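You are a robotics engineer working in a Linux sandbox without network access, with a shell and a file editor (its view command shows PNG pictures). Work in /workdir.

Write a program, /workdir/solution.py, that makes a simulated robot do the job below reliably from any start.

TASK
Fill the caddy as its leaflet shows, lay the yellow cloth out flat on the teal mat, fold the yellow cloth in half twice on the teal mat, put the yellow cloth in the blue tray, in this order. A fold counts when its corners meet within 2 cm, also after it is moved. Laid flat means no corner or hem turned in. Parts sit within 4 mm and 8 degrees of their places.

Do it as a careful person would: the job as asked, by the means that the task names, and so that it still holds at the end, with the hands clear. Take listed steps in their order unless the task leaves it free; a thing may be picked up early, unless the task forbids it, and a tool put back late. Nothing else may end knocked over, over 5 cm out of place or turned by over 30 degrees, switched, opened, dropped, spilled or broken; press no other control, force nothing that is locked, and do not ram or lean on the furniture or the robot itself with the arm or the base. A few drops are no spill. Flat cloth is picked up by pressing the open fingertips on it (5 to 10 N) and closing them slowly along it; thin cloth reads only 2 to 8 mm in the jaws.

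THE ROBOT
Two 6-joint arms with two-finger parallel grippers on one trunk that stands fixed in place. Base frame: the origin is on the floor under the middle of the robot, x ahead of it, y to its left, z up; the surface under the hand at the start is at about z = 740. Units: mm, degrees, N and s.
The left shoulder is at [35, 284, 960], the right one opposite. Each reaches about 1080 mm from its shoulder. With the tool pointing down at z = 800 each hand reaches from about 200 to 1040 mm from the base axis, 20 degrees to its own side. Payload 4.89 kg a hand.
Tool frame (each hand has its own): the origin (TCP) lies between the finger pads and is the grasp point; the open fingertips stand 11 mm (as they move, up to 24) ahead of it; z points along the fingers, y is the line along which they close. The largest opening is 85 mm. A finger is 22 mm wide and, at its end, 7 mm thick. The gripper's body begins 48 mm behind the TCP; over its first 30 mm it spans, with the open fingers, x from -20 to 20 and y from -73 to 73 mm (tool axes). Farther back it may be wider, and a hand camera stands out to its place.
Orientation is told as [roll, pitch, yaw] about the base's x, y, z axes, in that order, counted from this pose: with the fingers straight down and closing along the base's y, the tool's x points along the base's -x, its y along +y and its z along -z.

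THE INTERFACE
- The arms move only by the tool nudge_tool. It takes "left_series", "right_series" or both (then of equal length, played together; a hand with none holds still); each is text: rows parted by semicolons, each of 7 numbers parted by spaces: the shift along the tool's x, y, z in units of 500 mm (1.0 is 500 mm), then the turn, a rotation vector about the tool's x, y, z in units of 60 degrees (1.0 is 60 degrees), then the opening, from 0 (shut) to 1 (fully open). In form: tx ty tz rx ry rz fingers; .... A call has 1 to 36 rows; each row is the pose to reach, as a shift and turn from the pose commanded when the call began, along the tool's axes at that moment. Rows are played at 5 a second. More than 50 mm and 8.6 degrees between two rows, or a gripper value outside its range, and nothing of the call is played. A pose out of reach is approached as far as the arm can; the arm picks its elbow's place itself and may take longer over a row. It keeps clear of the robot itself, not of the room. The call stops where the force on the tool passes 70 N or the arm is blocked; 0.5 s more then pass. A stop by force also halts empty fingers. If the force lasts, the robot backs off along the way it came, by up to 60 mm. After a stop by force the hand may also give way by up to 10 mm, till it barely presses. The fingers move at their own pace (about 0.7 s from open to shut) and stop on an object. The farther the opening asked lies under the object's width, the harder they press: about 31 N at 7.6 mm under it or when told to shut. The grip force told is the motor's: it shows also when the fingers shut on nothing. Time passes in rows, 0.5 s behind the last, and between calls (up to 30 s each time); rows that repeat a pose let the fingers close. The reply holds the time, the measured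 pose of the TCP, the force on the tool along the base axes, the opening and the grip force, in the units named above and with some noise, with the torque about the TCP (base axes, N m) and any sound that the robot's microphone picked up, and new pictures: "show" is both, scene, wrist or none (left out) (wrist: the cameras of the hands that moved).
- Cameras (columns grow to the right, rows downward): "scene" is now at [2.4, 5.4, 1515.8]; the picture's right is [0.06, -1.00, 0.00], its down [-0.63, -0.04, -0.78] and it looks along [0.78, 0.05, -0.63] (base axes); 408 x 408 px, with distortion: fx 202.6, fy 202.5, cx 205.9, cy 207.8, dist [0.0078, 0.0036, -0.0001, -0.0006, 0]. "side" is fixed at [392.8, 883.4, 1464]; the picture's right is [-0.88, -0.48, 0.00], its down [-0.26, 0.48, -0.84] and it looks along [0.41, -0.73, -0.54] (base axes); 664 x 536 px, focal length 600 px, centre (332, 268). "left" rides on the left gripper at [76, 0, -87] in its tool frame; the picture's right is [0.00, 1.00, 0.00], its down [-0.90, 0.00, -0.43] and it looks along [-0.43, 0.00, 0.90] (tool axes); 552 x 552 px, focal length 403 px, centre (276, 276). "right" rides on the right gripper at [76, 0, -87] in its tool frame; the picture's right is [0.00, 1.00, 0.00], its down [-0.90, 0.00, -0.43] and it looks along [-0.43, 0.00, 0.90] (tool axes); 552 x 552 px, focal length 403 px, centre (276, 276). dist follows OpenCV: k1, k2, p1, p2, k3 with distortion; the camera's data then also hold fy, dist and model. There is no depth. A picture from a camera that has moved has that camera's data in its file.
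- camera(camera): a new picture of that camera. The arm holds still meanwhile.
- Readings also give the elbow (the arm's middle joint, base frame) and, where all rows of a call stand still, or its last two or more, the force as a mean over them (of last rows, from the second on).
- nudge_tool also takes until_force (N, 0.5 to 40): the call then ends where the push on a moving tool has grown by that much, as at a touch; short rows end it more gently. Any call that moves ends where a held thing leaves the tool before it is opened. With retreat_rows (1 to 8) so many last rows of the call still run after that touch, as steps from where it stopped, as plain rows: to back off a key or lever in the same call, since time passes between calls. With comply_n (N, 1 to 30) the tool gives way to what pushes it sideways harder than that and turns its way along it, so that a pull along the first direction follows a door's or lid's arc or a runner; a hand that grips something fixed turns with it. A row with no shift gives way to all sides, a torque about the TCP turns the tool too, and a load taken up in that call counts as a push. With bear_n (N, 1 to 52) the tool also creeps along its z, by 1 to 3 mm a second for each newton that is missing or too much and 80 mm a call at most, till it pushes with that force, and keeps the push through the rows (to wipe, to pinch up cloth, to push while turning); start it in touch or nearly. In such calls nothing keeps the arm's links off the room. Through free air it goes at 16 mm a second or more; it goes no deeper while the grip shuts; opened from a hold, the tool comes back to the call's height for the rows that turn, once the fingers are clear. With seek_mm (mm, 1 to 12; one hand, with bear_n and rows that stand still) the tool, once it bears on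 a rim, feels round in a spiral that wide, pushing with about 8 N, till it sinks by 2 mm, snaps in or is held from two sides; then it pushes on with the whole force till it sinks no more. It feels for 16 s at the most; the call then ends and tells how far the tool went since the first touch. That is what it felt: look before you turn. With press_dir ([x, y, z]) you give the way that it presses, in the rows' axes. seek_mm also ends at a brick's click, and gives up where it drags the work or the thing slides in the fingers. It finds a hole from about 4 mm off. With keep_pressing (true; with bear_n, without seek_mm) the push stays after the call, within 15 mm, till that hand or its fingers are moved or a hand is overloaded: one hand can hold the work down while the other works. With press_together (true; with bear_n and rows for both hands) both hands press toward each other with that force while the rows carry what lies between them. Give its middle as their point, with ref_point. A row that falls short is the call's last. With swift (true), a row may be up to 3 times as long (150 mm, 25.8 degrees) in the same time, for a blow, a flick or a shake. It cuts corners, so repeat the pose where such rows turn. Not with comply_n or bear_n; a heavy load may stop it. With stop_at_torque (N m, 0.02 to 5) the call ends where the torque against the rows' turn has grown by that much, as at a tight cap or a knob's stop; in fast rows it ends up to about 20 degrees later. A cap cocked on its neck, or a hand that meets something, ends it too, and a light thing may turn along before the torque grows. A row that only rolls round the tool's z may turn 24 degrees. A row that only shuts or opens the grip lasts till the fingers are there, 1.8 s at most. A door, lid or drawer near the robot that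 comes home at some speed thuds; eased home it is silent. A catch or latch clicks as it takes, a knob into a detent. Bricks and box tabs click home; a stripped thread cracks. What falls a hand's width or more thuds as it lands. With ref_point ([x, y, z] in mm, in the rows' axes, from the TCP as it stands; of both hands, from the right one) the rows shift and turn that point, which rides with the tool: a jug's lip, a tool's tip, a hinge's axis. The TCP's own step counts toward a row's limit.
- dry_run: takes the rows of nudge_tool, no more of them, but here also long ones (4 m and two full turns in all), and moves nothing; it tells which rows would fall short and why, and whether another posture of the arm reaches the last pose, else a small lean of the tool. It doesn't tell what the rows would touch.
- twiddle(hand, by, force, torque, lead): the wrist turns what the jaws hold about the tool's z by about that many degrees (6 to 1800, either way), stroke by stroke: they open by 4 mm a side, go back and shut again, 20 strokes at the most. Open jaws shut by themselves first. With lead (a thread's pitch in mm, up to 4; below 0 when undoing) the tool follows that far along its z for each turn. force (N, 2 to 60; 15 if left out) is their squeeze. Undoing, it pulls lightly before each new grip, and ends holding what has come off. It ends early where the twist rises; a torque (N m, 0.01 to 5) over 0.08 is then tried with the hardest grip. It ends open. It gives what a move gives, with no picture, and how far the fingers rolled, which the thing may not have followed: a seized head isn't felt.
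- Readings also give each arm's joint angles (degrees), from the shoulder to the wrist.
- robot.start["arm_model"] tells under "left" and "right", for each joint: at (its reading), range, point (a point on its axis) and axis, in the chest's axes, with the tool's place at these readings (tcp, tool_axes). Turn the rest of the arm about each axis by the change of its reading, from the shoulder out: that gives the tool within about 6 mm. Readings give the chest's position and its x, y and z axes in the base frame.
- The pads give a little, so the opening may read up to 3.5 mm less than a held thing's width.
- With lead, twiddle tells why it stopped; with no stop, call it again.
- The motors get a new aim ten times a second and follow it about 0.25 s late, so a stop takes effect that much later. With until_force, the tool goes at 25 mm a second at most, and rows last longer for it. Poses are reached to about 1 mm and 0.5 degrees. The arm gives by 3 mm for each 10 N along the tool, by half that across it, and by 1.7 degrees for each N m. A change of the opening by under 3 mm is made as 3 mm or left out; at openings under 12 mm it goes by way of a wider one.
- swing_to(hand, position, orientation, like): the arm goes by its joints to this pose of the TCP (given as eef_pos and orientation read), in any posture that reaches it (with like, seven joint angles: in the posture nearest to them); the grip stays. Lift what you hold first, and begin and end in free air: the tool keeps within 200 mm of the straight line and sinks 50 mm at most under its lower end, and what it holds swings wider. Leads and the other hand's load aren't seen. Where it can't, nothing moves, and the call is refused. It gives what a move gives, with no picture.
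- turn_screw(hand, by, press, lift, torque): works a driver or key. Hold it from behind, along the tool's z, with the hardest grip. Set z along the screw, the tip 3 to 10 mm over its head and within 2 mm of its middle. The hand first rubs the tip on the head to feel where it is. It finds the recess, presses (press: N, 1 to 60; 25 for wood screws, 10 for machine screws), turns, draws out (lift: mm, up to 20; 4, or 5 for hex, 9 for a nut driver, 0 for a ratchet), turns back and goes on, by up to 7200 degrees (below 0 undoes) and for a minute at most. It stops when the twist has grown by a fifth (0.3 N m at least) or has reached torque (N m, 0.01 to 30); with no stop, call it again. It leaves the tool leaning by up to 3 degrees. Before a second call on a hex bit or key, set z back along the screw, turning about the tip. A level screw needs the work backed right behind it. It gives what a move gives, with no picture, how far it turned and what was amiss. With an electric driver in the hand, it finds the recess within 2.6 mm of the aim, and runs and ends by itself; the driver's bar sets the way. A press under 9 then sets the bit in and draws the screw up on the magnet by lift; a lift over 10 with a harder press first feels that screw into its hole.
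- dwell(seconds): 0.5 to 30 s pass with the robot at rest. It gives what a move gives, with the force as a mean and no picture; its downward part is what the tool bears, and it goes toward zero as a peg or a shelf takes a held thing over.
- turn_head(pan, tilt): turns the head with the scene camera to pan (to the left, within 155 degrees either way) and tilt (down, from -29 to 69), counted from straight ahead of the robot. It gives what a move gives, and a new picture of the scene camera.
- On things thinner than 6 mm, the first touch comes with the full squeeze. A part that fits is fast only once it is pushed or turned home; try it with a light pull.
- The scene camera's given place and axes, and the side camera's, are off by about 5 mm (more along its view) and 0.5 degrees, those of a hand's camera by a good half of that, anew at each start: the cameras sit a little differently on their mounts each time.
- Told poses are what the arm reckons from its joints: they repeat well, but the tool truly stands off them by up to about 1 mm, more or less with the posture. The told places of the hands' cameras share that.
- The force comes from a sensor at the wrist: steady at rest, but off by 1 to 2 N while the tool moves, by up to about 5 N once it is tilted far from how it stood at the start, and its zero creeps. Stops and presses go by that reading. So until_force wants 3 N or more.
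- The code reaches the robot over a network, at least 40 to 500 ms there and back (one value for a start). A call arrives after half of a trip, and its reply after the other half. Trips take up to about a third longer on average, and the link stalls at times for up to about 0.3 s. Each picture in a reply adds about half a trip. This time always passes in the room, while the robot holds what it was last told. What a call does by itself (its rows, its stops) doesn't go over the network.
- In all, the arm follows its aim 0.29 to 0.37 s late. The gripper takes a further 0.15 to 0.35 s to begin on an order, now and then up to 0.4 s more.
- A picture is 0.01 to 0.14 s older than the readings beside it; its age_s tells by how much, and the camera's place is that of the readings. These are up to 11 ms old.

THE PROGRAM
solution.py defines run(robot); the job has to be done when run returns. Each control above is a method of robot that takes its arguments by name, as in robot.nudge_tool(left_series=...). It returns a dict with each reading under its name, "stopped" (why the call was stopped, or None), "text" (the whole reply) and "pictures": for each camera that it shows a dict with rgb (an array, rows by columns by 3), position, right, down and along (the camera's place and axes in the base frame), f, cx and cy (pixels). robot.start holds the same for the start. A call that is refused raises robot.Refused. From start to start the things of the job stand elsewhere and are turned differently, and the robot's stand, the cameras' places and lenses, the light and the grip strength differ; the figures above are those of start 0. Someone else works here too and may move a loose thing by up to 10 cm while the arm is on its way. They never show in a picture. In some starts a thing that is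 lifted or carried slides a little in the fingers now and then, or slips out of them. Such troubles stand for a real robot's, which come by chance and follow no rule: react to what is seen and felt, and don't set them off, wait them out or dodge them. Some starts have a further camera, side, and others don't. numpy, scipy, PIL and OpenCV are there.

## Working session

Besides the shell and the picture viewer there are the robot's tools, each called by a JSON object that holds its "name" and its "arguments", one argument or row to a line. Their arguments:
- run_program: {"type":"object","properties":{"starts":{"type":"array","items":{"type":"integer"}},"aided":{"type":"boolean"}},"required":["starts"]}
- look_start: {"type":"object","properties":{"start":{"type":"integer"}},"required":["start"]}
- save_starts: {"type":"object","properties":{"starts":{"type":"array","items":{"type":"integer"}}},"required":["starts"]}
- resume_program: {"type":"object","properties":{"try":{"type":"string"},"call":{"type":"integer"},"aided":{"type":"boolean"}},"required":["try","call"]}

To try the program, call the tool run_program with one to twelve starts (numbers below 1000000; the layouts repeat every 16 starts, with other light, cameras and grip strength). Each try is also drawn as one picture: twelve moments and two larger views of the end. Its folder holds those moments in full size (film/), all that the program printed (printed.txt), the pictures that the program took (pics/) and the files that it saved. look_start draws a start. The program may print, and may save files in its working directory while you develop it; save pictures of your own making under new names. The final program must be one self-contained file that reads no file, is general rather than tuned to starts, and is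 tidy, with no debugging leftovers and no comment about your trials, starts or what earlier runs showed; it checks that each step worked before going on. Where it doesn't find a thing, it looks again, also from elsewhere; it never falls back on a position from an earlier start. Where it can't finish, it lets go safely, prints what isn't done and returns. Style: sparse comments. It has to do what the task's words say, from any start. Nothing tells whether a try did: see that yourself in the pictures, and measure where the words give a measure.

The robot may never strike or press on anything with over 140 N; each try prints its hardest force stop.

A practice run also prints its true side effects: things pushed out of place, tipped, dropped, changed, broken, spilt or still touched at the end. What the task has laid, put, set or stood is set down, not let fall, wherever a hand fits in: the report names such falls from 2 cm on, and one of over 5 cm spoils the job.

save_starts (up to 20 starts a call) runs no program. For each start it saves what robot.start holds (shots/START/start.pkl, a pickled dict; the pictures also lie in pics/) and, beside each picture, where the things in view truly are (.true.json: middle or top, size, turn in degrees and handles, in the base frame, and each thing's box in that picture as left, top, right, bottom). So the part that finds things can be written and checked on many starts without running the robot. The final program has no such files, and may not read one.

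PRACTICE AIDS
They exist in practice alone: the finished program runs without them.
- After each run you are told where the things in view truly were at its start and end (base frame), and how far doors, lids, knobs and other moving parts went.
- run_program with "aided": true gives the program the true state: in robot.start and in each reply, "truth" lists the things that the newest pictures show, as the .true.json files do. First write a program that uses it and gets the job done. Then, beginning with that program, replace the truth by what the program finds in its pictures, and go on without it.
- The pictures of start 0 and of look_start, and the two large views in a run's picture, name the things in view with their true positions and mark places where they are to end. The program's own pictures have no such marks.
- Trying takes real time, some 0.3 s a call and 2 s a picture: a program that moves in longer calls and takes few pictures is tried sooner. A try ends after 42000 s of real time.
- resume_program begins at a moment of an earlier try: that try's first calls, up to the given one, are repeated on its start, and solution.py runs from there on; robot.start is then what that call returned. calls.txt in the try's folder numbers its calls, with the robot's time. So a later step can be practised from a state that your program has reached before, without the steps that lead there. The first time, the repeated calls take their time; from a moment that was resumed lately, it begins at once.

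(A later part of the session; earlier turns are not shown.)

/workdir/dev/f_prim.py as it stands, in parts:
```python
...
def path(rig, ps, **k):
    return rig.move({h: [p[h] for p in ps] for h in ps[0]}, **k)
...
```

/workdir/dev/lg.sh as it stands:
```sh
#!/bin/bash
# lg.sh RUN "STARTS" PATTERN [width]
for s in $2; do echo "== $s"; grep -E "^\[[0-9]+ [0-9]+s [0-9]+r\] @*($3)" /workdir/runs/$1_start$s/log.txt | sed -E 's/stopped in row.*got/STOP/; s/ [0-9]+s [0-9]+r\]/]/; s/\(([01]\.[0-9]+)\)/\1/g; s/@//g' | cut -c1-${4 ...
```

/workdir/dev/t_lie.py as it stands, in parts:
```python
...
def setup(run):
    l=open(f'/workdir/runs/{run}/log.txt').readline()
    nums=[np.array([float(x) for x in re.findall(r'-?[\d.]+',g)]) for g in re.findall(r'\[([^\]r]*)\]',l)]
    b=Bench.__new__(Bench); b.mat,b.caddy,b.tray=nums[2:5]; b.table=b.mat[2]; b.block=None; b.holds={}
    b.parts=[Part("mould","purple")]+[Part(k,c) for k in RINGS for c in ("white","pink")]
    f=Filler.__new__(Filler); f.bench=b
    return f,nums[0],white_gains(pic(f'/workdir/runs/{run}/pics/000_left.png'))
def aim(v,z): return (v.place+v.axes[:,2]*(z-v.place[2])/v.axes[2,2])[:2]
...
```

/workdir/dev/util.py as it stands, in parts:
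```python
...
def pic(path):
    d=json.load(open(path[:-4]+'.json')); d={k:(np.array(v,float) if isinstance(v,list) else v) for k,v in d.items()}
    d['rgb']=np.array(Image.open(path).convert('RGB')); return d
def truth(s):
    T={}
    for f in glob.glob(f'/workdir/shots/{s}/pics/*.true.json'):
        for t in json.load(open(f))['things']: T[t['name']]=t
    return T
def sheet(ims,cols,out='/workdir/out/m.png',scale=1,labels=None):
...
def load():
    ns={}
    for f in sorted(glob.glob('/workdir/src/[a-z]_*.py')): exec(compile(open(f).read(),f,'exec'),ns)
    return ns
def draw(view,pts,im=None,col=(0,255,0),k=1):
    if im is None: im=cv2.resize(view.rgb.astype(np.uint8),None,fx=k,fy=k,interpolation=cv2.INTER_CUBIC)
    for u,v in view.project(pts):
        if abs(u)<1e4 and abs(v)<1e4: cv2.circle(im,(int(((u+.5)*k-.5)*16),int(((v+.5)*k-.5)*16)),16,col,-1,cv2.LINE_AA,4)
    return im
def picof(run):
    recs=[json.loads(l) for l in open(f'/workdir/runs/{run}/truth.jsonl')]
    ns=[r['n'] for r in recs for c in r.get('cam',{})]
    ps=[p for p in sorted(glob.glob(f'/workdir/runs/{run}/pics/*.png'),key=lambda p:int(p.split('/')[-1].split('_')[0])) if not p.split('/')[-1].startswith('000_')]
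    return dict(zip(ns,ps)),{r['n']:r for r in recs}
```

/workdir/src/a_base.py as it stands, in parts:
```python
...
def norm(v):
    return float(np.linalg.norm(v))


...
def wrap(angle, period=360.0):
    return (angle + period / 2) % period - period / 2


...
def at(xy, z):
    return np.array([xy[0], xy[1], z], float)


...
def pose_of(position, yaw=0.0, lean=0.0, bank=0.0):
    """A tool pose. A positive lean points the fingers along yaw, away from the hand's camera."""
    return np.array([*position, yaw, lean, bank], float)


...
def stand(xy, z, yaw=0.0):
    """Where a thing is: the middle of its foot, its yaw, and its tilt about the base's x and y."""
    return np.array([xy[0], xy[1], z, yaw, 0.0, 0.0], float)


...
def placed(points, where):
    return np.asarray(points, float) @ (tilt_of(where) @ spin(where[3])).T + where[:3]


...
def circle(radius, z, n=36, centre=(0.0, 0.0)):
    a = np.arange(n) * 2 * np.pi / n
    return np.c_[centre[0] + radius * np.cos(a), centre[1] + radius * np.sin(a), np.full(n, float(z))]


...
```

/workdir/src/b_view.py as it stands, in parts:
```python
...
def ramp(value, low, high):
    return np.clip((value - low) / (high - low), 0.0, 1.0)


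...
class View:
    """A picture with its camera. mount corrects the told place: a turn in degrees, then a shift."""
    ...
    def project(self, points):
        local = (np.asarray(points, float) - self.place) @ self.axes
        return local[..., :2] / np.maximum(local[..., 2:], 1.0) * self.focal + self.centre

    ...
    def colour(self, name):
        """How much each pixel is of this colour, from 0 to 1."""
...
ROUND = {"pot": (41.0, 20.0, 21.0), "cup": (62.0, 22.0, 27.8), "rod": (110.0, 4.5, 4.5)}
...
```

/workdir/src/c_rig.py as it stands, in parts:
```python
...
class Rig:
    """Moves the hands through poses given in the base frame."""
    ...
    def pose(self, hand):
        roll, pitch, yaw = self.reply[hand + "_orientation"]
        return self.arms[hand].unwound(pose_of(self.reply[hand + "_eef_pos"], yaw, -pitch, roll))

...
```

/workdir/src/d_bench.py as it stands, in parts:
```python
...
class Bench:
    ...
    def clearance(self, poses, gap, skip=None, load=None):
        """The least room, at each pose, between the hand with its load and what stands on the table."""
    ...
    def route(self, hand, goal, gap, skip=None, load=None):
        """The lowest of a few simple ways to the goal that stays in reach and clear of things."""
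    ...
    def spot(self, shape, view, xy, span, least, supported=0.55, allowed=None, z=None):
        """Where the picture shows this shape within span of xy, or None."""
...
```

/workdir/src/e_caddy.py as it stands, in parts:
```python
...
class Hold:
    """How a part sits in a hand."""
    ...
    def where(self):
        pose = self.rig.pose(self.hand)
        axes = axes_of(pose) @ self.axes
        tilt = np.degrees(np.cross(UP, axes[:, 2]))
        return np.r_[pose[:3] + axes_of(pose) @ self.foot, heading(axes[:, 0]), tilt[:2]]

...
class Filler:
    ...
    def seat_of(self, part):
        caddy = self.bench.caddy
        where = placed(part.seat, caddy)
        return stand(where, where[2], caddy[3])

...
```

View /workdir/out/m.png

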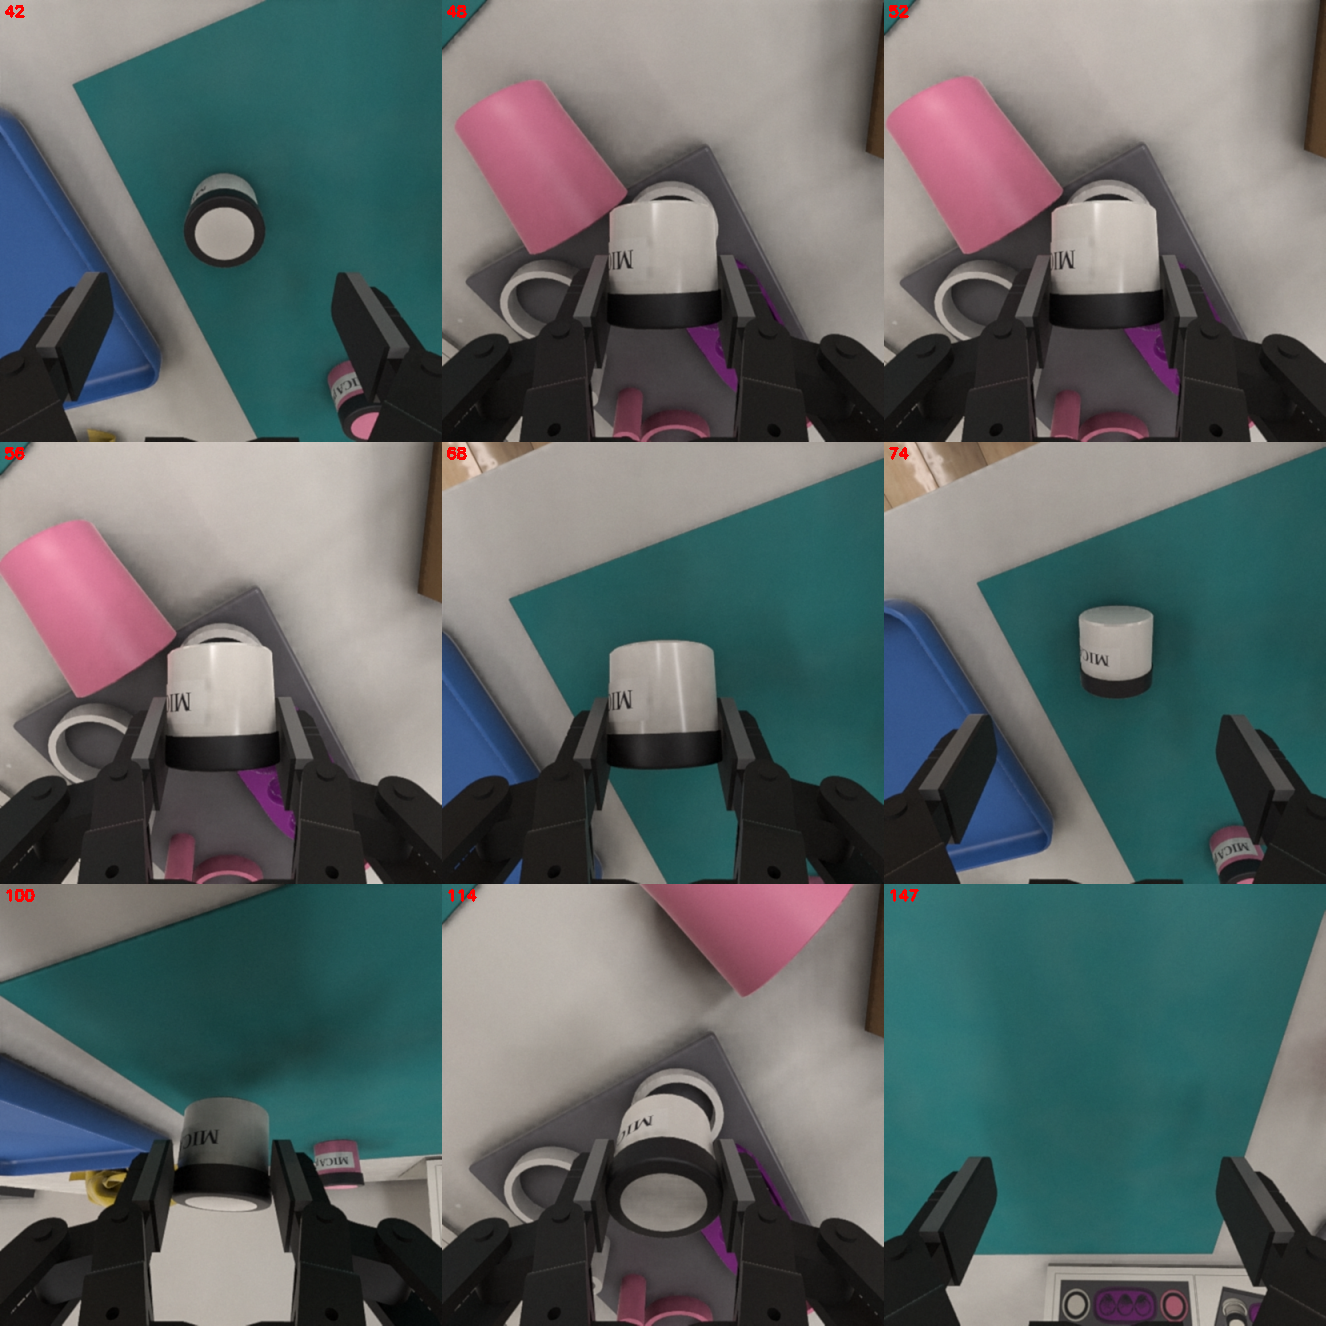

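```bash
cd /workdir/dev && python3 - <<'E'
from t_lie import *
run='064_start70'
P,R=picof(run); f,m,g=setup(run)
print(f.bench.mat,f.bench.caddy)
ks=[3,5,12,27,29,35,40,42,48]
ims=[]
cup=f.bench.parts[4]
for k in ks:
    v=View(pic(P[k]),g,m,85)
    w=f.spot(cup,[v],aim(v,740),250)
    print(k,w)
    ims.append(draw(v,circle(27,806,30,(783.9,275.2))))
for n in range(44,49): print(n,R[n]['name'],R[n].get('left_eef_pos'),R[n].get('left_orientation'),R[n]['say'])
sheet(ims,3,scale=.6,labels=ks)
E
```

```text
[821.2 198.2 742.   -0.    0.    0. ] [907.4 601.7 742.  263.2   0.    0. ]
3 None
5 None
12 None
27 None
29 None
35 None
40 None
42 None
48 None
44 nudge_tool [724.4, 62.2, 783.3] [0.2, -0.1, -20.1] []
45 nudge_tool [724.5, 62.2, 783.7] [0.0, 0.3, -19.6] []
46 nudge_tool [724.2, 62.5, 809.3] [0.0, 0.3, -19.6] []
47 nudge_tool [852.0, 521.3, 826.1] [-0.3, 0.1, 53.3] []
48 camera None None []
```

View /workdir/out/m.png

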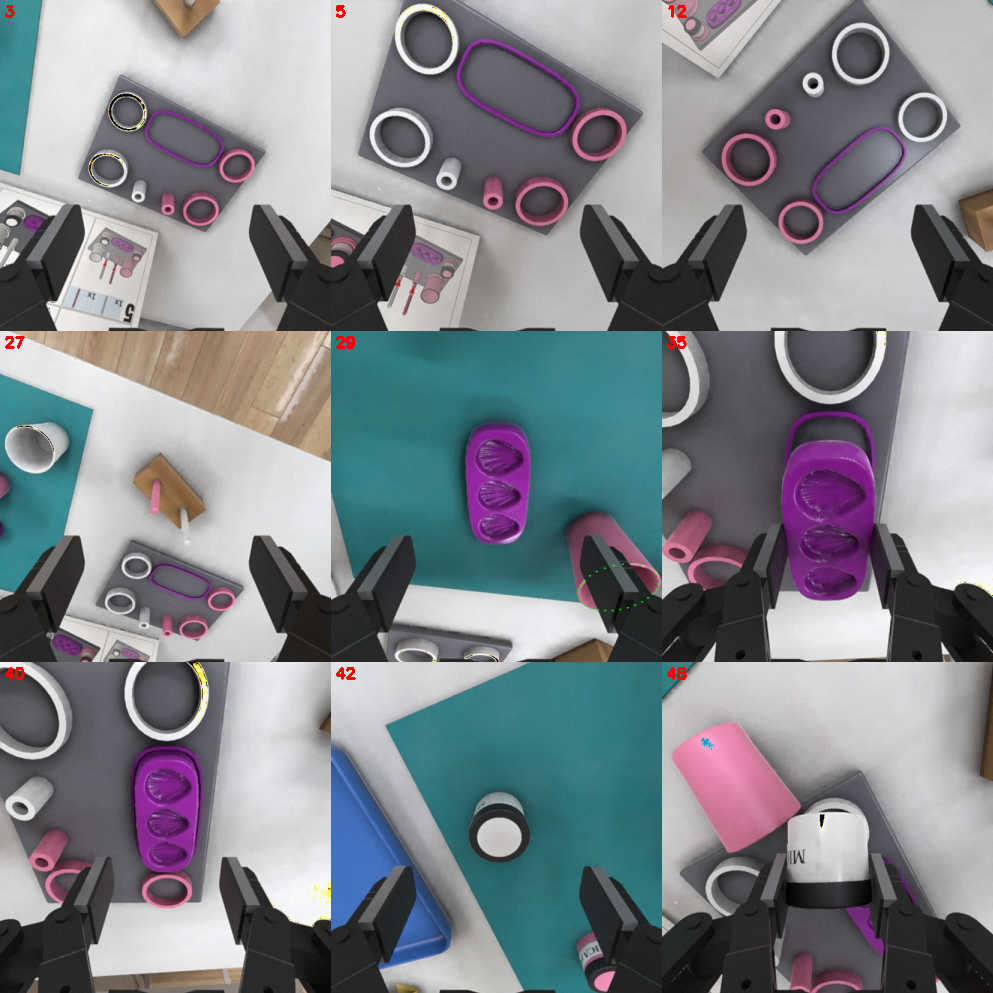

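```bash
cd /workdir/dev && sed -n 58,66p ../runs/064_start70/calls.txt | cut -c1-400; cat mock.py | head -80
```

```text
58 121.5 s nudge_tool
59 123.1 s nudge_tool
60 123.2 s camera
61 125.3 s nudge_tool
62 126.8 s nudge_tool
63 128.4 s nudge_tool
64 128.5 s camera
65 130.6 s nudge_tool
66 132.1 s nudge_tool
import sys,pickle,time,traceback; sys.path.insert(0,'/workdir/dev')
from util import *
from scipy.spatial.transform import Rotation as Ro
N=load(); globals().update(N); VERB=sys.argv[2:3]==['v']
N['note']=lambda *a,**k: VERB and print(*[str(x)[:150] for x in a]) if str(a[0]) not in('press','closed','stretch') else None
def box(c,a,b): return np.array(c)+np.array([[-1,1],[-1,-1],[1,-1],[1,1]])*[a/2,b/2]
def balls(arm,pose):
    A=axes_of(pose); b=hand_balls(50)[-5:]; c=pose[:3]-arm.tool*A[:,2]; out=at(toward(arm.bearing(c)),0); ac=np.cross(UP,out); link=unit(np.cross(A[:,2],ac))
    w2=c-arm.wrist*link; w1=w2-arm.offset*ac*.95; inn=unit(w2-w1); v=w1-arm.base; r,z=v@out,v[2]; d=min(np.hypot(r,z),816)
    a=np.arctan2(z,r)+np.arccos(np.clip((425**2+d*d-392**2)/(2*425*d),-1,1)); el=arm.base+425*(np.cos(a)*out+np.sin(a)*UP)
    P=[c-15*A[:,2],c+35*A[:,2],w2-15*link,w2+35*link,w1-15*inn,w1+45*inn]+[w1+t*(el-w1) for t in(.2,.4,.6,.8,1)]
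    return np.vstack([np.c_[b[:,:3]@A.T+pose[:3],b[:,3]],np.c_[P,np.full(len(P),46)]])
class Mock:
    def __init__(s,start):
        s.start=pickle.load(open(f'/workdir/shots/{start}/start.pkl','rb')); s.T=truth(start); s.y0=s.T['teal mat']['top'][1]
        s.P={h:pose_of(s.start[h+'_eef_pos']) for h in HANDS}; s.g={h:85. for h in HANDS}; s.n=0; s.arms={h:Arm(s.start,h) for h in HANDS}; s.t=0; s.bad={}; s.taut=335
    Refused=KeyboardInterrupt
    def rep(s,stopped=None):
        r={'stopped':stopped,'text':''}
        for h in HANDS:
            p=s.P[h]; tip=backed(p,-tip_ahead(s.g[h]))[2]-11*abs(axes_of(p)[2,0])
            r.update({h+'_eef_pos':p[:3],h+'_orientation':[p[5],-p[4],p[3]],h+'_finger_gap':max(s.g[h],2.),h+'_wrist_force':[0,0,max(0,743-tip)/.3*(p[0]>585)],h+'_ft_torque':[0,0,0],h+'_gripper_force':0})
        return r
    def flag(s,what,v):
        k=(what,'/'.join(f'{f.name}:{f.lineno}' for f in traceback.extract_stack() if f.name not in('<module>','one','run','nudge_tool','flag','play','move','go','g','spread','check'))[-60:]); s.bad[k]=round(min(s.bad.get(k,1e9),v))
    def nudge_tool(s,until_force=None,**k):
        s.n+=1; R={h:np.array([list(map(float,r.split())) for r in k[h+'_series'].split(';')]) for h in HANDS if h+'_series' in k}; P0=dict(s.P)
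        n=len(next(iter(R.values()))); assert n<=36 and all(len(r)==n for r in R.values()); s.t+=.8
        for i in range(n):
            s.t+=.2
            for h in R:
                r=R[h][i]; A=axes_of(P0[h]); last=s.P[h]
                p=pose_with(P0[h][:3]+A@r[:3]*500,A@Ro.from_rotvec(r[3:6]*60,degrees=True).as_matrix())
                assert norm(p[:3]-last[:3])<=50 and np.degrees(Ro.from_matrix(axes_of(p).T@axes_of(last)).magnitude())<=8.6,(p,last)
                sp,roll=s.arms[h].solve(p)
                if sp<0 or abs(roll)>170: s.flag('REACH'+h,min(sp,170-abs(roll)))
                s.P[h]=p; s.g[h]=r[6]*85
                if p[2]<950 and p[0]>600 and (c:=s.b.clearance([p],round(s.g[h],-1))[0])<8: s.flag('room'+h,c)
            W=[balls(s.arms[h],s.P[h]) for h in HANDS]
            d=(np.linalg.norm(W[0][:,None,:3]-W[1][:,:3],axis=2)-W[0][:,3:]-W[1][:,3]).min()
            if d<35: s.flag('hands',d)
            if until_force and (any(s.rep()[h+'_wrist_force'][2]>3 for h in R) or len(R)>1 and s.P['left'][2]>1000 and norm(s.P['left'][:3]-s.P['right'][:3])>s.taut): return s.rep('force')
        return s.rep()
    def camera(s,camera):
        p=s.P[camera]; A=axes_of(p); C=A@CAMERA_AXES; pos=p[:3]+A@CAMERA
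        pic=dict(rgb=np.full((552,552,3),200,np.uint8),position=pos,right=C[:,0],down=C[:,1],along=C[:,2],f=403.,cx=276.,cy=276.)
        v=View(pic)
        for poly,z,col in ((box((820,s.y0),380,380),742,(30,130,130)),(box((730,s.y0-335),220,220),755,(40,80,170)),(s.c+(820,s.y0),743,(210,180,50))):
            cv2.fillPoly(pic['rgb'],[(v.project(np.c_[poly,np.full(len(poly),z)])*16).astype(np.int32)],col,cv2.LINE_AA,4)
        return {**s.rep(),'pictures':{camera:pic}}
def one(start):
    m=Mock(start); b=m.b=Bench(m); T=m.T; y0=m.y0; b.rig.gains={h:np.ones(3) for h in HANDS}; b.rig.mounts={h:np.zeros(6) for h in HANDS}
    b.mat=stand((820,y0),740); b.tray=stand((730,y0-335),740); b.edge=-240.
    b.caddy=stand(T["pouring caddy"]["centre"],740,T["pouring caddy"]["yaw"]); b.block=stand(T["rod block"]["centre"],740,T["rod block"]["yaw"])
    for p in b.parts: w=placed(p.seat,b.caddy); p.where=stand(w,w[2],b.caddy[3])
    c=np.array(T['yellow cloth']['own_corners'])[:,:2]-(820,y0); m.c=np.array([c[3],c[3]+80*toward(heading(c[0]-c[3])-15),c[0],c[1],c[1]+(60,40),c[3]+(35,-90)])
    C=Cloth(b); F=C.fingers; yc=C.lane
    def hook(o,name,fn,before=False):
        f=getattr(o,name)
        def g(*a,**k):
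            if before: fn(*a,**k)
            r=f(*a,**k)
            if not before: fn(*a,**k)
            return r
        setattr(o,name,g)
    def put(c): m.c=np.array(c,float)
    kite=lambda L,sd:np.array([(30,0),(-110,60),(-160,55),(-215,10),(-150,-60)])*(L/245,1)+(45-30*L/245,yc-15+sd*35)+(0,0)
    seq=iter(([kite(150,-1),kite(300,1)] if len(sys.argv)>3 else [kite(265,-1)])+[np.array([(5,160),(-205,20),(5,-160)])+(0,yc-15),box((-65,yc-15),275,275)])
    def trailed(hands): put(next(seq)); m.taut=335 if len(hands)==1 else 275
    hook(C,'trail',trailed)
    def slid(p,gap,shift,angle=0): mid=middle_of(p); put((m.c-mid)@spin(angle)[:2,:2].T+mid+shift); print('slide',shift.round(),round(angle),end='; ')
    hook(F,'slide',slid)
    seen=iter([box((-25,yc),295,295),box((-77,yc),146,290),box((-98,yc),148,148)])
    hook(C,'see',lambda *a:(put(next(seen)),print('see',m.n,round(m.t),end='; ')),True)
    lows=iter([None,box((-65,yc),160,290),box((-85,yc),160,146),box((-90,-335),148,148)])
    def took(*a):
        c=next(lows)
        if c is not None: put(c)
    hook(C,'take_hem',took)
    sd=C.set_down
```

```bash
cd /workdir/dev && cat > t_route.py <<'E'
from t_lie import *
run='064_start70'
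P,R=picof(run); f,m,g=setup(run); b=f.bench
st=pickle.load(open('/workdir/shots/6/start.pkl','rb'))
class Rb: start=st
b.rig=f.rig=Rig(Rb); b.rig.reply=R[46]; b.rig.gaps['left']=36.5
T=truth(6); b.block=stand(T["rod block"]["centre"],742,T["rod block"]["yaw"])
for p,w in zip(b.parts,[None,(724.2,62),(907.5,107.7),(688.3,345.7),(783.9,275.2)]):
    p.where=f.seat_of(p) if w is None else stand(w,744)
for p,x in zip(b.parts[5:],(-28,28)): p.where=stand(placed([x,0,0],b.block),747)
b.rig.reply=R[45]; h=Hold(b.rig,'left',b.parts[1],stand((724.2,62),744,340)); b.rig.reply=R[46]
goal=pose_of((852.0, 521.3, 826.1),53.3)
print(b.clearance([b.rig.pose('left'),goal],41.6,h.part,h.load()))
print(np.array(b.route('left',goal,41.6,h.part,h.load())))
for k in T: print(k,T[k].get('centre'))
E
python3 t_route.py; sed -n 44,49p ../runs/064_start70/calls.txt; python3 - <<'E'
import sys; sys.path.insert(0,'/workdir/dev')
from util import *
fs=sorted(glob.glob('/workdir/runs/064_start70/film/*'))
sheet([fs[i] for i in (2,3,4,5)],2,scale=.9)
E
```

```text
[51.6 12.6]
[[823.6 158.4 813.5  -1.4  -0.2   0. ]
 [887.5 387.8 821.9  35.1  -0.1   0. ]
 [852.  521.3 826.1  53.3   0.    0. ]]
pouring caddy [906.0, 602.0, 762.0]
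three-well mould [874.0, 244.0, 750.0]
pink silicone cup [783.0, 276.0, 773.0]
pink mica pot [906.0, 110.0, 762.0]
pink stirring rod [685.0, 500.0, 800.0]
white silicone cup [688.0, 347.0, 773.0]
white mica pot [723.0, 63.0, 762.0]
white stirring rod [712.0, 550.0, 800.0]
yellow cloth [959.0, -151.0, 762.0]
teal mat None
pour tray None
rod block [698.0, 525.0, 757.0]
blue tray [730.0, -135.0, 751.0]
44 97.0 s nudge_tool
45 99.7 s nudge_tool
46 101.2 s nudge_tool
47 106.8 s nudge_tool
48 107.0 s camera
49 109.3 s nudge_tool
```

View /workdir/out/m.png

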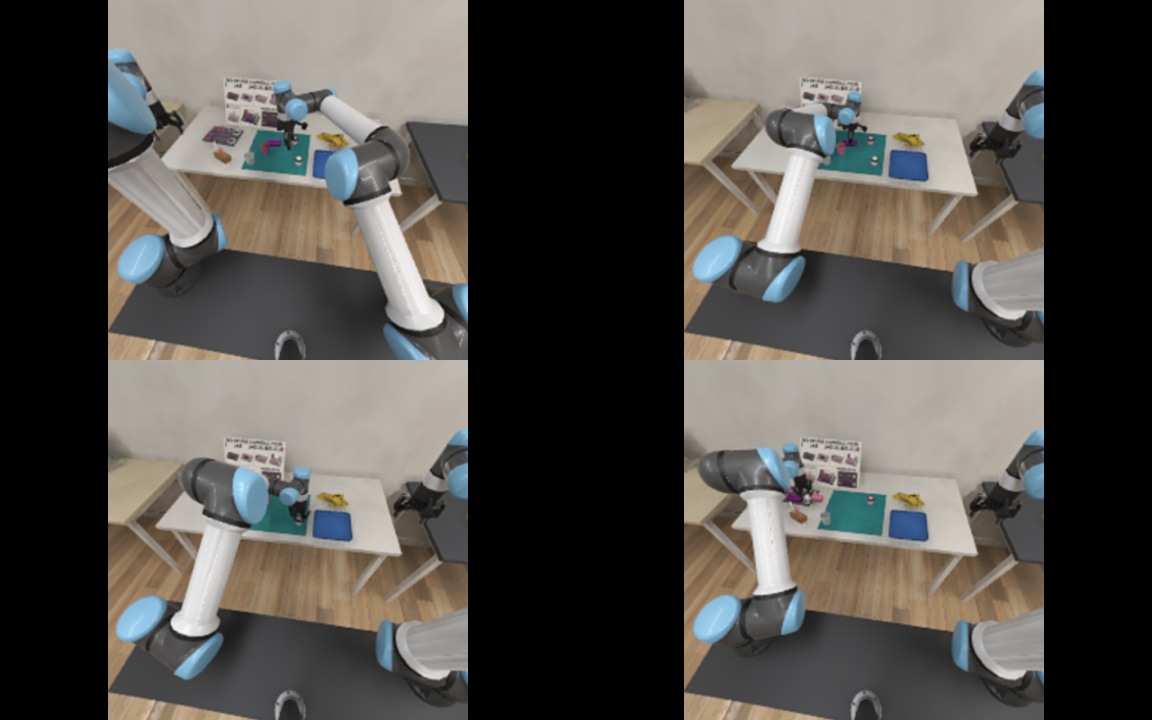

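```bash
cd /workdir/runs && python3 - <<'E'
import glob,re
import numpy as np
for d in sorted(glob.glob('0[0-6]*_start*')):
    try: L=open(d+'/log.txt').read().split('\n')
    except: continue
    if not any('bring' in l for l in L): continue
    out=[];cur=''
    for l in L:
        t=l.split('] ',1)[-1]
        if t.startswith('bring'): cur=' '.join(t.split()[1:3])
        if t.startswith('seen ['):
            v=[float(x) for x in re.findall(r'-?[\d.]+',t)]
            if np.hypot(*v[:2])>12: out.append(f'moved {cur} {v[:2]}')
        if t.startswith('LOST'): out.append('LOST '+cur+' '+' '.join(t.split()[1:4]))
        if t.startswith('DROPPED'): out=['harness'];break
        if t.startswith('CADDY'): out.append('CADDY')
        if t.startswith('found'): out.append('found '+' '.join(t.split()[1:7]))
    if out and out!=['harness']: print(d,'; '.join(out)[:330])
    
print(sum(1 for d in glob.glob('0[0-6]*_start*') if glob.glob(d+'/log.txt') and 'bring' in open(d+'/log.txt').read()))
E
```

```text
017_start1 moved pink cup [47.0, -56.8]
017_start2 LOST white cup 
017_start3 LOST white cup 
018_start10 moved white cup [-5.1, -50.5]
018_start11 moved pink cup [48.9, -44.4]
018_start2 LOST white cup [ 700.41 -108.12; LOST pink rod [669. 284.8 785.94
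018_start7 LOST purple mould [807.79 -52.57 763.91
018_start8 LOST purple mould [797.9 188.99 763.67
034_start11 LOST purple mould [689.9 -209.2 752.6; moved white cup [39.3, -59.2]
034_start14 moved pink cup [-53.8, -34.6]
034_start3 moved pink pot [73.7, 25.9]
034_start6 LOST pink cup [783.3 277.5 768.1
035_start2 LOST white cup [940.7 336.4 788.4; LOST white cup [700.9 -108.4 768
035_start3 LOST purple mould [876 89 768
041_start1 moved pink cup [11.9, 70.3]
042_start18 LOST pink cup [729.1 198.5 766.8
042_start22 LOST purple mould [859.5 607.2 785.8
046_start22 found [861.9 538.3 760.8 267 0.3 1.3]
047_start35 LOST white cup [676 350.4 768.8
047_start37 LOST pink cup [766.8 192.8 789.1
047_start38 LOST white cup [688.5 346.3 767.9; LOST white cup [688.9 345.1 767.8; moved pink cup [-53.4, -75.5]; LOST pink cup [729.1 201.6 767.6; LOST pink cup [728.3 196.4 767.4; LOST pink cup [728.6 196.1 767.6
047_start40 moved pink cup [-39.2, -59.9]
047_start41 LOST white cup [762.5 -40.3 768; LOST pink cup [884.5 231.5 788.5
049_start18 moved pink pot [48.0, 69.5]
049_start2 moved purple mould [-42.6, 40.7]
049_start37 LOST pink cup [765.9 192.6 786.2
052_start3 found white cup False [675 351.1 741.6; found white pot False [735.4 225.9 741.6; found pink pot False [725.6 116.7 741.6; moved white cup [-72.0, -29.6]
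052_start6 found white pot False [724 64.8 741.8; found pink pot False [906.1 111.5 741.8; found white cup True [854.1 471 739.8; found white cup True [854.3 471.2 739.8
054_start44 LOST purple mould [895.8 427.8 787; found purple mould False [885.9 379.8 742.2; LOST white pot [929.5 567.1 808.8
054_start46 moved purple mould [34.0, -49.7]
054_start49 found white cup False [860 281.8 741.5
054_start51 found white cup False [675 349.3 742.8
054_start52 found white pot False [902.3 180.4 742.4; found white cup False [655.7 150.2 742.4
054_start53 moved pink pot [-26.8, 57.7]
054_start54 moved pink pot [-1.6, -75.2]
057_start57 CADDY
057_start61 LOST white cup [893.4 235.4 785.7; found white cup True [844.3 220 741.8; found white cup True [844.5 219.4 741.8
057_start62 LOST white cup [731.4 235.2 765.7; found white cup False [731.3 235.2 742.2
057_start63 moved pink pot [17.3, 50.4]
057_start64 found white cup False [962 86.1 742.7
057_start65 found white cup False [861.2 281.7 742; LOST purple mould [767.9 32 768.1; found purple mould False [844.7 22.2 742
057_start66 found pink cup False [730.4 195.9 743.2
057_start67 found white cup False [675.6 350.4 742.8; LOST pink pot [897.8 508 788.2; found pink pot True [920.8 430.9 740.8; found pink pot True [920.9 431 740.8; found pink pot True [692.5 21.7 742.8
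064_start68 found white pot False [896.8 182.7 743.1; found white cup False [657.3 148 743.1; LOST purple mould [870.5 26.1 769.2; found purple mould False [871.2 26.9 743.1
064_start70 found white pot True [690.3 75 744; found white pot True [690.3 74.7 744; found white pot True [693.6 67.6 744; moved white pot [23.2, -6.9]; found pink cup True [771.3 460.7 742; found pink cup True [771.7 457.4 742; LOST up pink [731.1 263.2 781; found pink cup True [766.2 284.9 744; found pink cup True [766.8 285.1 744
064_start72 moved purple mould [-2.6, -64.6]; moved purple mould [-0.7, -21.8]
064_start74 LOST white rod [948.3 356.1 807.3
064_start77 found pink pot False [657.7 106.7 743; moved pink pot [47.8, -73.6]
163
```

```bash
cd /workdir/dev && python3 - <<'E'
from util import *
T=truth(6)
for k in ('pink silicone cup','white stirring rod','three-well mould','pink mica pot'): print(T[k])
for l in open('/workdir/runs/052_start6/truth.jsonl'):
    r=json.loads(l)
    for t in r.get('truth',[]):
        if t.get('tilt',0)>30 and 'cloth' not in t['name']: last=t
print(last)
P,R=picof('064_start74'); P2,_=picof('064_start75'); P3,_=picof('064_start70')
import subprocess
print(subprocess.run("./lg.sh 064 '74 75' 'bring|LOST|found|astray|hold|gripped|lifted|down|stopped' 150 | tail -n 75 | grep -A8 -E 'bring (white rod|pink cup)'",shell=True,capture_output=True,text=True).stdout)
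print({n:p.split('/')[-1] for n,p in P.items() if 90<n<112}); print({n:p.split('/')[-1] for n,p in P2.items() if 90<n<120})
E
nproc; free -g | head -2
```

```text
{'name': 'pink silicone cup', 'centre': [783.0, 276.0, 773.0], 'size': [56.0, 55.0, 62.0], 'yaw': 179.0, 'tilt': 0, 'foot_top_z': [742.0, 804.0], 'box': [152, 367, 209, 441]}
{'name': 'white stirring rod', 'centre': [712.0, 550.0, 800.0], 'size': [9.0, 9.0, 110.0], 'yaw': -28.0, 'tilt': 0, 'foot_top_z': [745.0, 855.0]}
{'name': 'three-well mould', 'centre': [874.0, 244.0, 750.0], 'size': [102.0, 47.0, 16.0], 'yaw': -80.0, 'tilt': 0, 'foot_top_z': [742.0, 758.0], 'box': [128, 426, 213, 464]}
{'name': 'pink mica pot', 'centre': [906.0, 110.0, 762.0], 'size': [42.0, 42.0, 41.0], 'yaw': -49.0, 'tilt': 0, 'foot_top_z': [742.0, 783.0]}
{'name': 'white silicone cup', 'centre': [857.0, 469.0, 765.0], 'size': [56.0, 55.0, 62.0], 'yaw': -20.0, 'tilt': 84, 'foot_top_z': [733.0, 796.0]}
[79] bring pink cup left True 17 330 402 [899.1 -70.8 741.9 0 ] | 
[84] gripped 42.5 11.4 None | 
[85] lifted 42.5 11.2 None | 
[87] hold 0.93 [-0.2 0.4 0 0 0 0 ] | 
[89] down [0.3 -0.3 0.1] [1.5 -0.3 0.8] | 
[92] bring white rod left True -9 20 502 [670.1 337.3 744.9 0 ] | 
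[97] gripped 9.0 32.8 None | 
[98] lifted 9.0 32.3 None | 
[99] stopped stopped in row 18 (left hand): the held thing left the tool; the commanded pose is now the measured one | 
[99] LOST [948.3 356.1 807.3 142.6 0.1 0.1] | 
== 75
[27] bring purple mould right False 9 318 0 [941.7 -181.3 742 317.7] | 
[33] gripped 45.5 21.1 None | 
[34] lifted 45.5 20.7 None | 
--
[94] bring pink cup right True 25 0 383 [784.2 -339.8 742 0 ] | 
[100] gripped 42.3 11.8 None | 
[101] lifted 42.3 11.1 None | 
[102] stopped stopped in row 24 (right hand): the held thing left the tool; the commanded pose is now the measured one | 
[105] bring pink cup left True 9 343 343 [904.8 60 752 143.2] | 
[112] astray (0.6, None) | 

{92: '116_left.png', 94: '119_left.png', 101: '127_left.png', 103: '129_left.png', 105: '132_left.png', 107: '134_left.png', 109: '136_left.png', 111: '138_left.png'}
{94: '119_left.png', 97: '123_right.png', 105: '132_right.png', 108: '136_left.png', 110: '138_left.png', 112: '140_left.png', 114: '143_left.png', 116: '145_left.png', 118: '147_left.png'}
2
               total        used        free      shared  buff/cache   available
Mem:               3           0           3           0           0           3
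```

```bash
cd /workdir/dev && python3 - <<'E'
from util import *
P,R=picof('064_start74'); P2,_=picof('064_start75'); P3,_=picof('064_start70')
sheet([P[103],P[105],P3[179],P2[105],P2[110],P2[112]],3,scale=.8)
E
```

```text
(no output)
```

View /workdir/out/m.png

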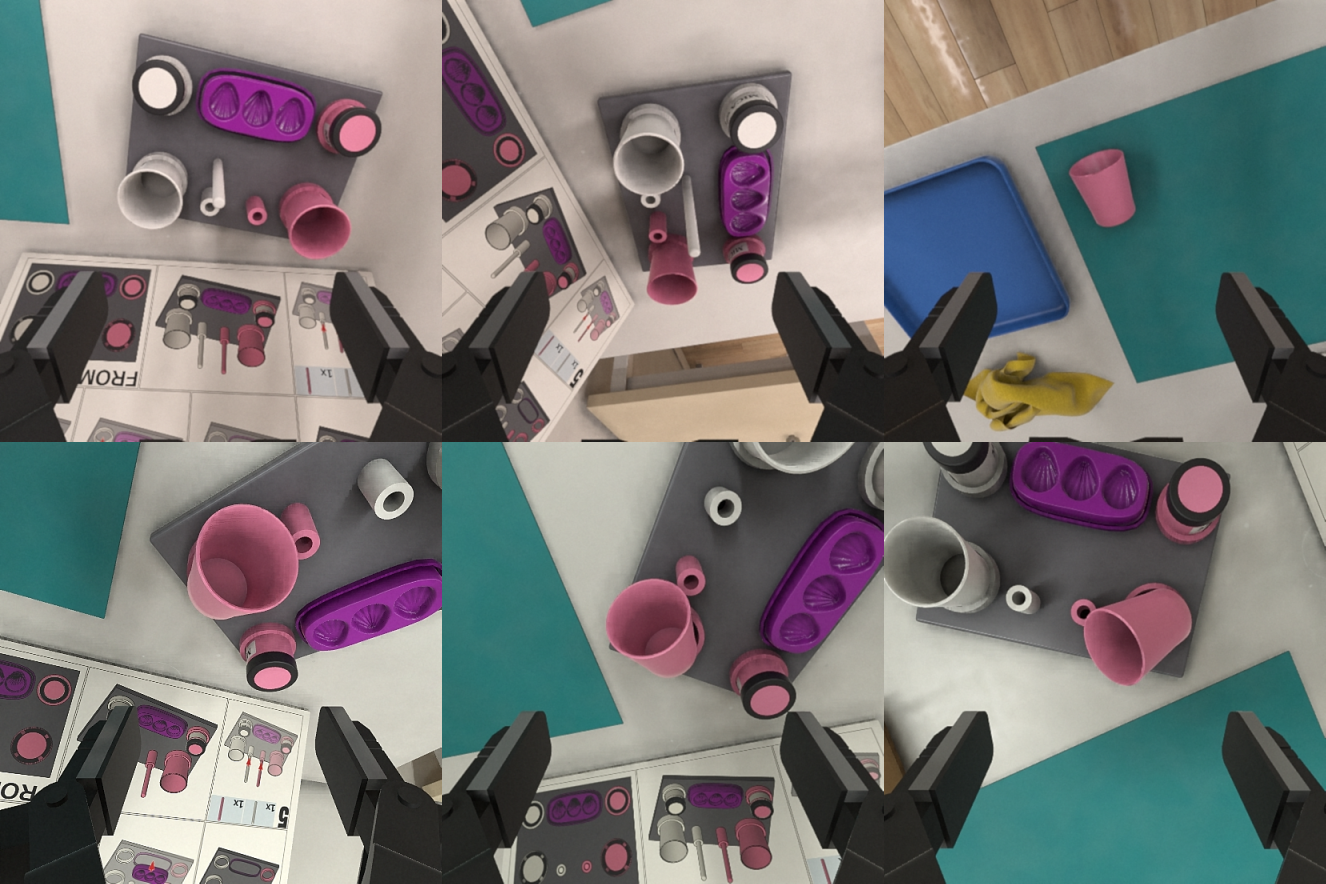

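```bash
cd /workdir/dev && cat sub.py && cat > round.py <<'E'
def edge_distances(view):
    """For each of 12 slants, how far each pixel is from an edge of that slant."""
    if getattr(view, "slanted", None) is None:
        smooth = cv2.GaussianBlur(view.rgb, (0, 0), 1.2)
        dx, dy = (cv2.Sobel(smooth, cv2.CV_32F, *order) for order in ((1, 0), (0, 1)))
        edges = cv2.Canny((8 * dx).astype(np.int16), (8 * dy).astype(np.int16), LOW * 64, HIGH * 64, L2gradient=True) > 0
        slant = np.degrees(np.arctan2((2 * dx * dy).sum(2), (dx * dx - dy * dy).sum(2))) / 2 + 90
        view.slanted = np.array([cv2.distanceTransform(np.uint8(~edges | (np.abs(wrap(slant - a, 180)) > 17)), cv2.DIST_L2, 3)
                                 for a in range(0, 180, 15)])
    return view.slanted
LOW, HIGH = 1.2, 2.5


class Round:
    """The looks of a round part in any attitude. Its poses are rows of its middle and its axis."""

    def __init__(self, kind, colour):
        self.length, self.foot, self.top = ROUND[kind]
        self.colours = ("pink", "pink") if colour == "pink" else ("pale", "white")
        # share of the length, share of the radius, angle from the side that faces the camera
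        wall = itertools.product((0.07, 0.3, 0.5, 0.66, 0.8, 0.93), [1.0], (-0.8, 0.0, 0.8))
        faces = itertools.product((0.0, 1.0), (0.45, 0.87), (0.0, 2.1, 4.2))
        self.spots = np.array([s for s in (*wall, *faces) if kind != "pot" or not 0.1 < s[0] < 0.6], np.float32).T
        self.lid = ((self.spots[0] > 0.72) & (self.spots[1] > 0.72) & (kind == "pot")).astype(int)

    def paints(self, view):
        return np.array([sum(map(view.colour, self.colours)) / 2, view.colour("black")])

    def picture(self, view, poses):
        """The pixels of each pose's outline and of its spots, and how much of the surface in sight each spot stands for."""
        middle, axis = (np.float32(v @ view.axes)[:, None] for v in (poses[:, :3] - view.place, poses[:, 3:]))
        rise = -(middle * axis).sum(2)
        out = -middle - rise[..., None] * axis
        far = np.linalg.norm(out, axis=2) + 1e-3
        frame = np.concatenate([middle, axis, out / far[..., None], np.cross(axis, out) / far[..., None]], 1)

        def pixels(share, across, angle):
            radius = across * (self.foot + share * (self.top - self.foot))
            own = np.broadcast_arrays(1, (share - 0.5) * self.length, radius * np.cos(angle), radius * np.sin(angle))
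            points = np.stack(own, -1, dtype=np.float32) @ frame
            return points[..., :2] / np.maximum(points[..., 2:], 1) * np.float32(view.focal) + np.float32(view.centre)

        level = rise / self.length + 0.5
        lit = np.arccos(np.clip((self.foot + level * (self.top - self.foot)) / far, -1, 1))
        u = np.arange(0, 1, 0.1, np.float32) + 0 * lit
        shares = np.hstack([u, 1 + 0 * u, 1 - u, 0 * u])
        angles = np.hstack([lit + 0 * u, lit + 2 * u * (np.pi * np.float32(level > 1) - lit),
                            -lit + 0 * u, -lit - 2 * u * (np.pi * np.float32(level < 0) - lit)])
        share, across, angle = self.spots
        wall = (np.cos(angle) - np.cos(lit)) * far * self.length
        areas = np.where(across == 1, wall, (2 * share - 1) * (level - share) * self.length * 2 * self.top)
        return pixels(shares, 1, angles), pixels(*self.spots), np.maximum(areas, 0)

    def match(self, views, poses, slack):
        """How well each pose fits the pictures, from 0 to 1, with edges up to slack pixels astray."""
        total = weight = 0.0
        for view in views:
            rim, spots, areas = self.picture(view, poses)
            steps = np.roll(rim, -1, 1) - rim
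            slants = np.rint(np.arctan2(steps[..., 1], steps[..., 0]) * (12 / np.pi)).astype(int) % 12
            on_rim, on_spots = cell(view, rim + steps / 2), cell(view, spots)
            lengths = np.hypot(steps[..., 0], steps[..., 1])
            seen, areas = lengths * view.clear[on_rim], areas * view.clear[on_spots]
            close = np.maximum(1 - edge_distances(view)[(slants, *on_rim)] / slack, 0)
            paint = (self.paints(view)[(self.lid, *on_spots)] * areas).sum(1) / (areas.sum(1) + 1)
            total = total + (close * seen).sum(1) * (0.2 + 0.8 * ramp(paint, 0.3, 0.85))
            weight = weight + 0.8 * seen.sum(1) + 0.2 * lengths.sum(1)
        return total / weight

    def refine(self, views, poses, spreads, rng):
        for spread in spreads:
            jitter = rng.normal(0, spread, (len(poses), 14, 7)) * (np.arange(14) > 0)[:, None]
            axes = poses[:, None, 3:] + jitter[..., 3:6] * 1.5 / self.length
            axes *= np.where(np.arange(14) == 1, -1, 1)[:, None] / np.linalg.norm(axes, axis=2, keepdims=True)
            middles = poses[:, None, :3] + 0.7 * jitter[..., :3] + jitter[..., 6:] * axes * self.length / self.top / 5
            tries = np.dstack([middles, axes])
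            scores = self.match(views, tries.reshape(-1, 6), 3 + 2.5 * spread).reshape(len(poses), -1)
            order = np.argsort(-scores.max(1))[:max(int(0.7 * len(poses)), 30)]
            poses = tries[order, scores.argmax(1)[order]]
        return poses[0], scores.max()

    def locate(self, views, middles, rng):
        likely = 0
        for view in views:
            cells = cell(view, view.project(middles))
            radius = self.top * view.focal[0] / np.linalg.norm(middles - view.place, axis=1)
            paint = cv2.dilate(self.paints(view)[:1 + self.lid.max()].max(0), np.ones((int(self.top),) * 2))
            fits = (paint[cells] > 0.55) & (edge_distances(view).min(0)[cells] < 1.2 * radius)
            likely = likely + view.clear[cells] * np.where(fits, 1, -1)
        if not (likely >= 2).any(): return None, 0
        print('  survivors', (likely >= 2).mean().round(4), end=' ')
        axes = rng.normal(size=(60000, 3))
        poses = np.c_[rng.choice(middles[likely >= 2], len(axes)), axes / np.linalg.norm(axes, axis=1, keepdims=True)]
        scores = np.concatenate([self.match(views, some, 14) for some in np.split(poses, 20)])
        return self.refine(views, poses[np.argsort(-scores)[:1000]], np.geomspace(4, 0.25, 22), rng)


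def cell(view, pixels):
    columns, rows = (np.clip(pixels[..., k] + 0.5, 0, view.clear.shape[1 - k] - 1).astype(np.int32) for k in (0, 1))
    return rows, columns
E
cat > t_round.py <<'E'
from t_lie import *
exec(open('round.py').read())
ims=[]
for run,ks,k,xy in (('064_start74',(103,105),5,(948,356)),('064_start75',(110,112),4,(905,60)),('064_start70',(179,181),4,(691,68)),('064_start70',(74,76),1,(691,68)),('064_start70',(151,153),4,(771,460))):
    P,R=picof(run); f,m,g=setup(run); p=f.bench.parts[k]
    vs=[View(pic(P[n]),g,m,85) for n in ks]
    for v in vs: v.clear[[0,-1]]=v.clear[:,[0,-1]]=0
    S=Round(p.kind,p.colour)
    for seed in range(2):
        rng=np.random.default_rng(seed); t=time.time()
        mid=at(xy,f.bench.table)+rng.uniform((-150,-150,S.foot),(150,150,75),(400000,3))
        mid=mid[mid[:,0]<1040]
        w,s=S.locate(vs,mid,rng); print(run,p.name,w[:3],(w[3:]*100).round(),round(s,2),round(time.time()-t,1))
    for v in vs:
        im=v.rgb.clip(0,255).astype(np.uint8).copy(); im[edge_distances(v).min(0)==0]=(0,0,255)
        cv2.polylines(im,[(S.picture(v,w[None])[0][0]*16).astype(np.int32)],True,(0,255,0),1,cv2.LINE_AA,4); ims.append(im)
sheet(ims[:4]+ims[7:9],3,scale=.9)
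E
python3 t_round.py
```

```text
def sub(f,a,b):
    f='/workdir/src/'+f if '/' not in f else f
    s=open(f).read(); assert s.count(a)==1,(f,a,s.count(a)); open(f,'w').write(s.replace(a,b))
def between(f,a,b,new):
    f='/workdir/src/'+f if '/' not in f else f
    s=open(f).read(); assert s.count(a)==1,(f,a,s.count(a)); i=s.index(a); j=s.index(b,i+1) if b else len(s); open(f,'w').write(s[:i]+new+s[j:])
  survivors 0.0914 064_start74 white rod [1034.8  217.2  776.7] [ -5. -99.  12.] 0.82 1.6
  survivors 0.0919 064_start74 white rod [1032.7  213.8  781. ] [-6. 99.  9.] 0.81 1.2
  survivors 0.1117 064_start75 pink cup [895.4  59.6 787.4] [-80.  -5.  60.] 0.89 1.5
  survivors 0.1122 064_start75 pink cup [895.2  59.7 788.3] [-80.  -5.  60.] 0.9 1.2
  survivors 0.0634 064_start70 pink cup [690.5  68.2 768.6] [-99.  -1.  14.] 0.96 1.5
  survivors 0.063 064_start70 pink cup [690.5  68.3 768.4] [-99.  -1.  13.] 0.96 1.2
  survivors 0.1684 064_start70 white pot [690.1  75.1 762.6] [ 95. -31.   4.] 0.93 1.5
  survivors 0.1695 064_start70 white pot [690.6  75.3 761.3] [ 95. -32.   3.] 0.93 1.4
  survivors 0.0521 064_start70 pink cup [771.8 459.6 765.9] [-23.  97.  10.] 0.9 1.6
  survivors 0.0521 064_start70 pink cup [771.9 459.4 765.8] [-23.  97.   9.] 0.9 1.2
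```

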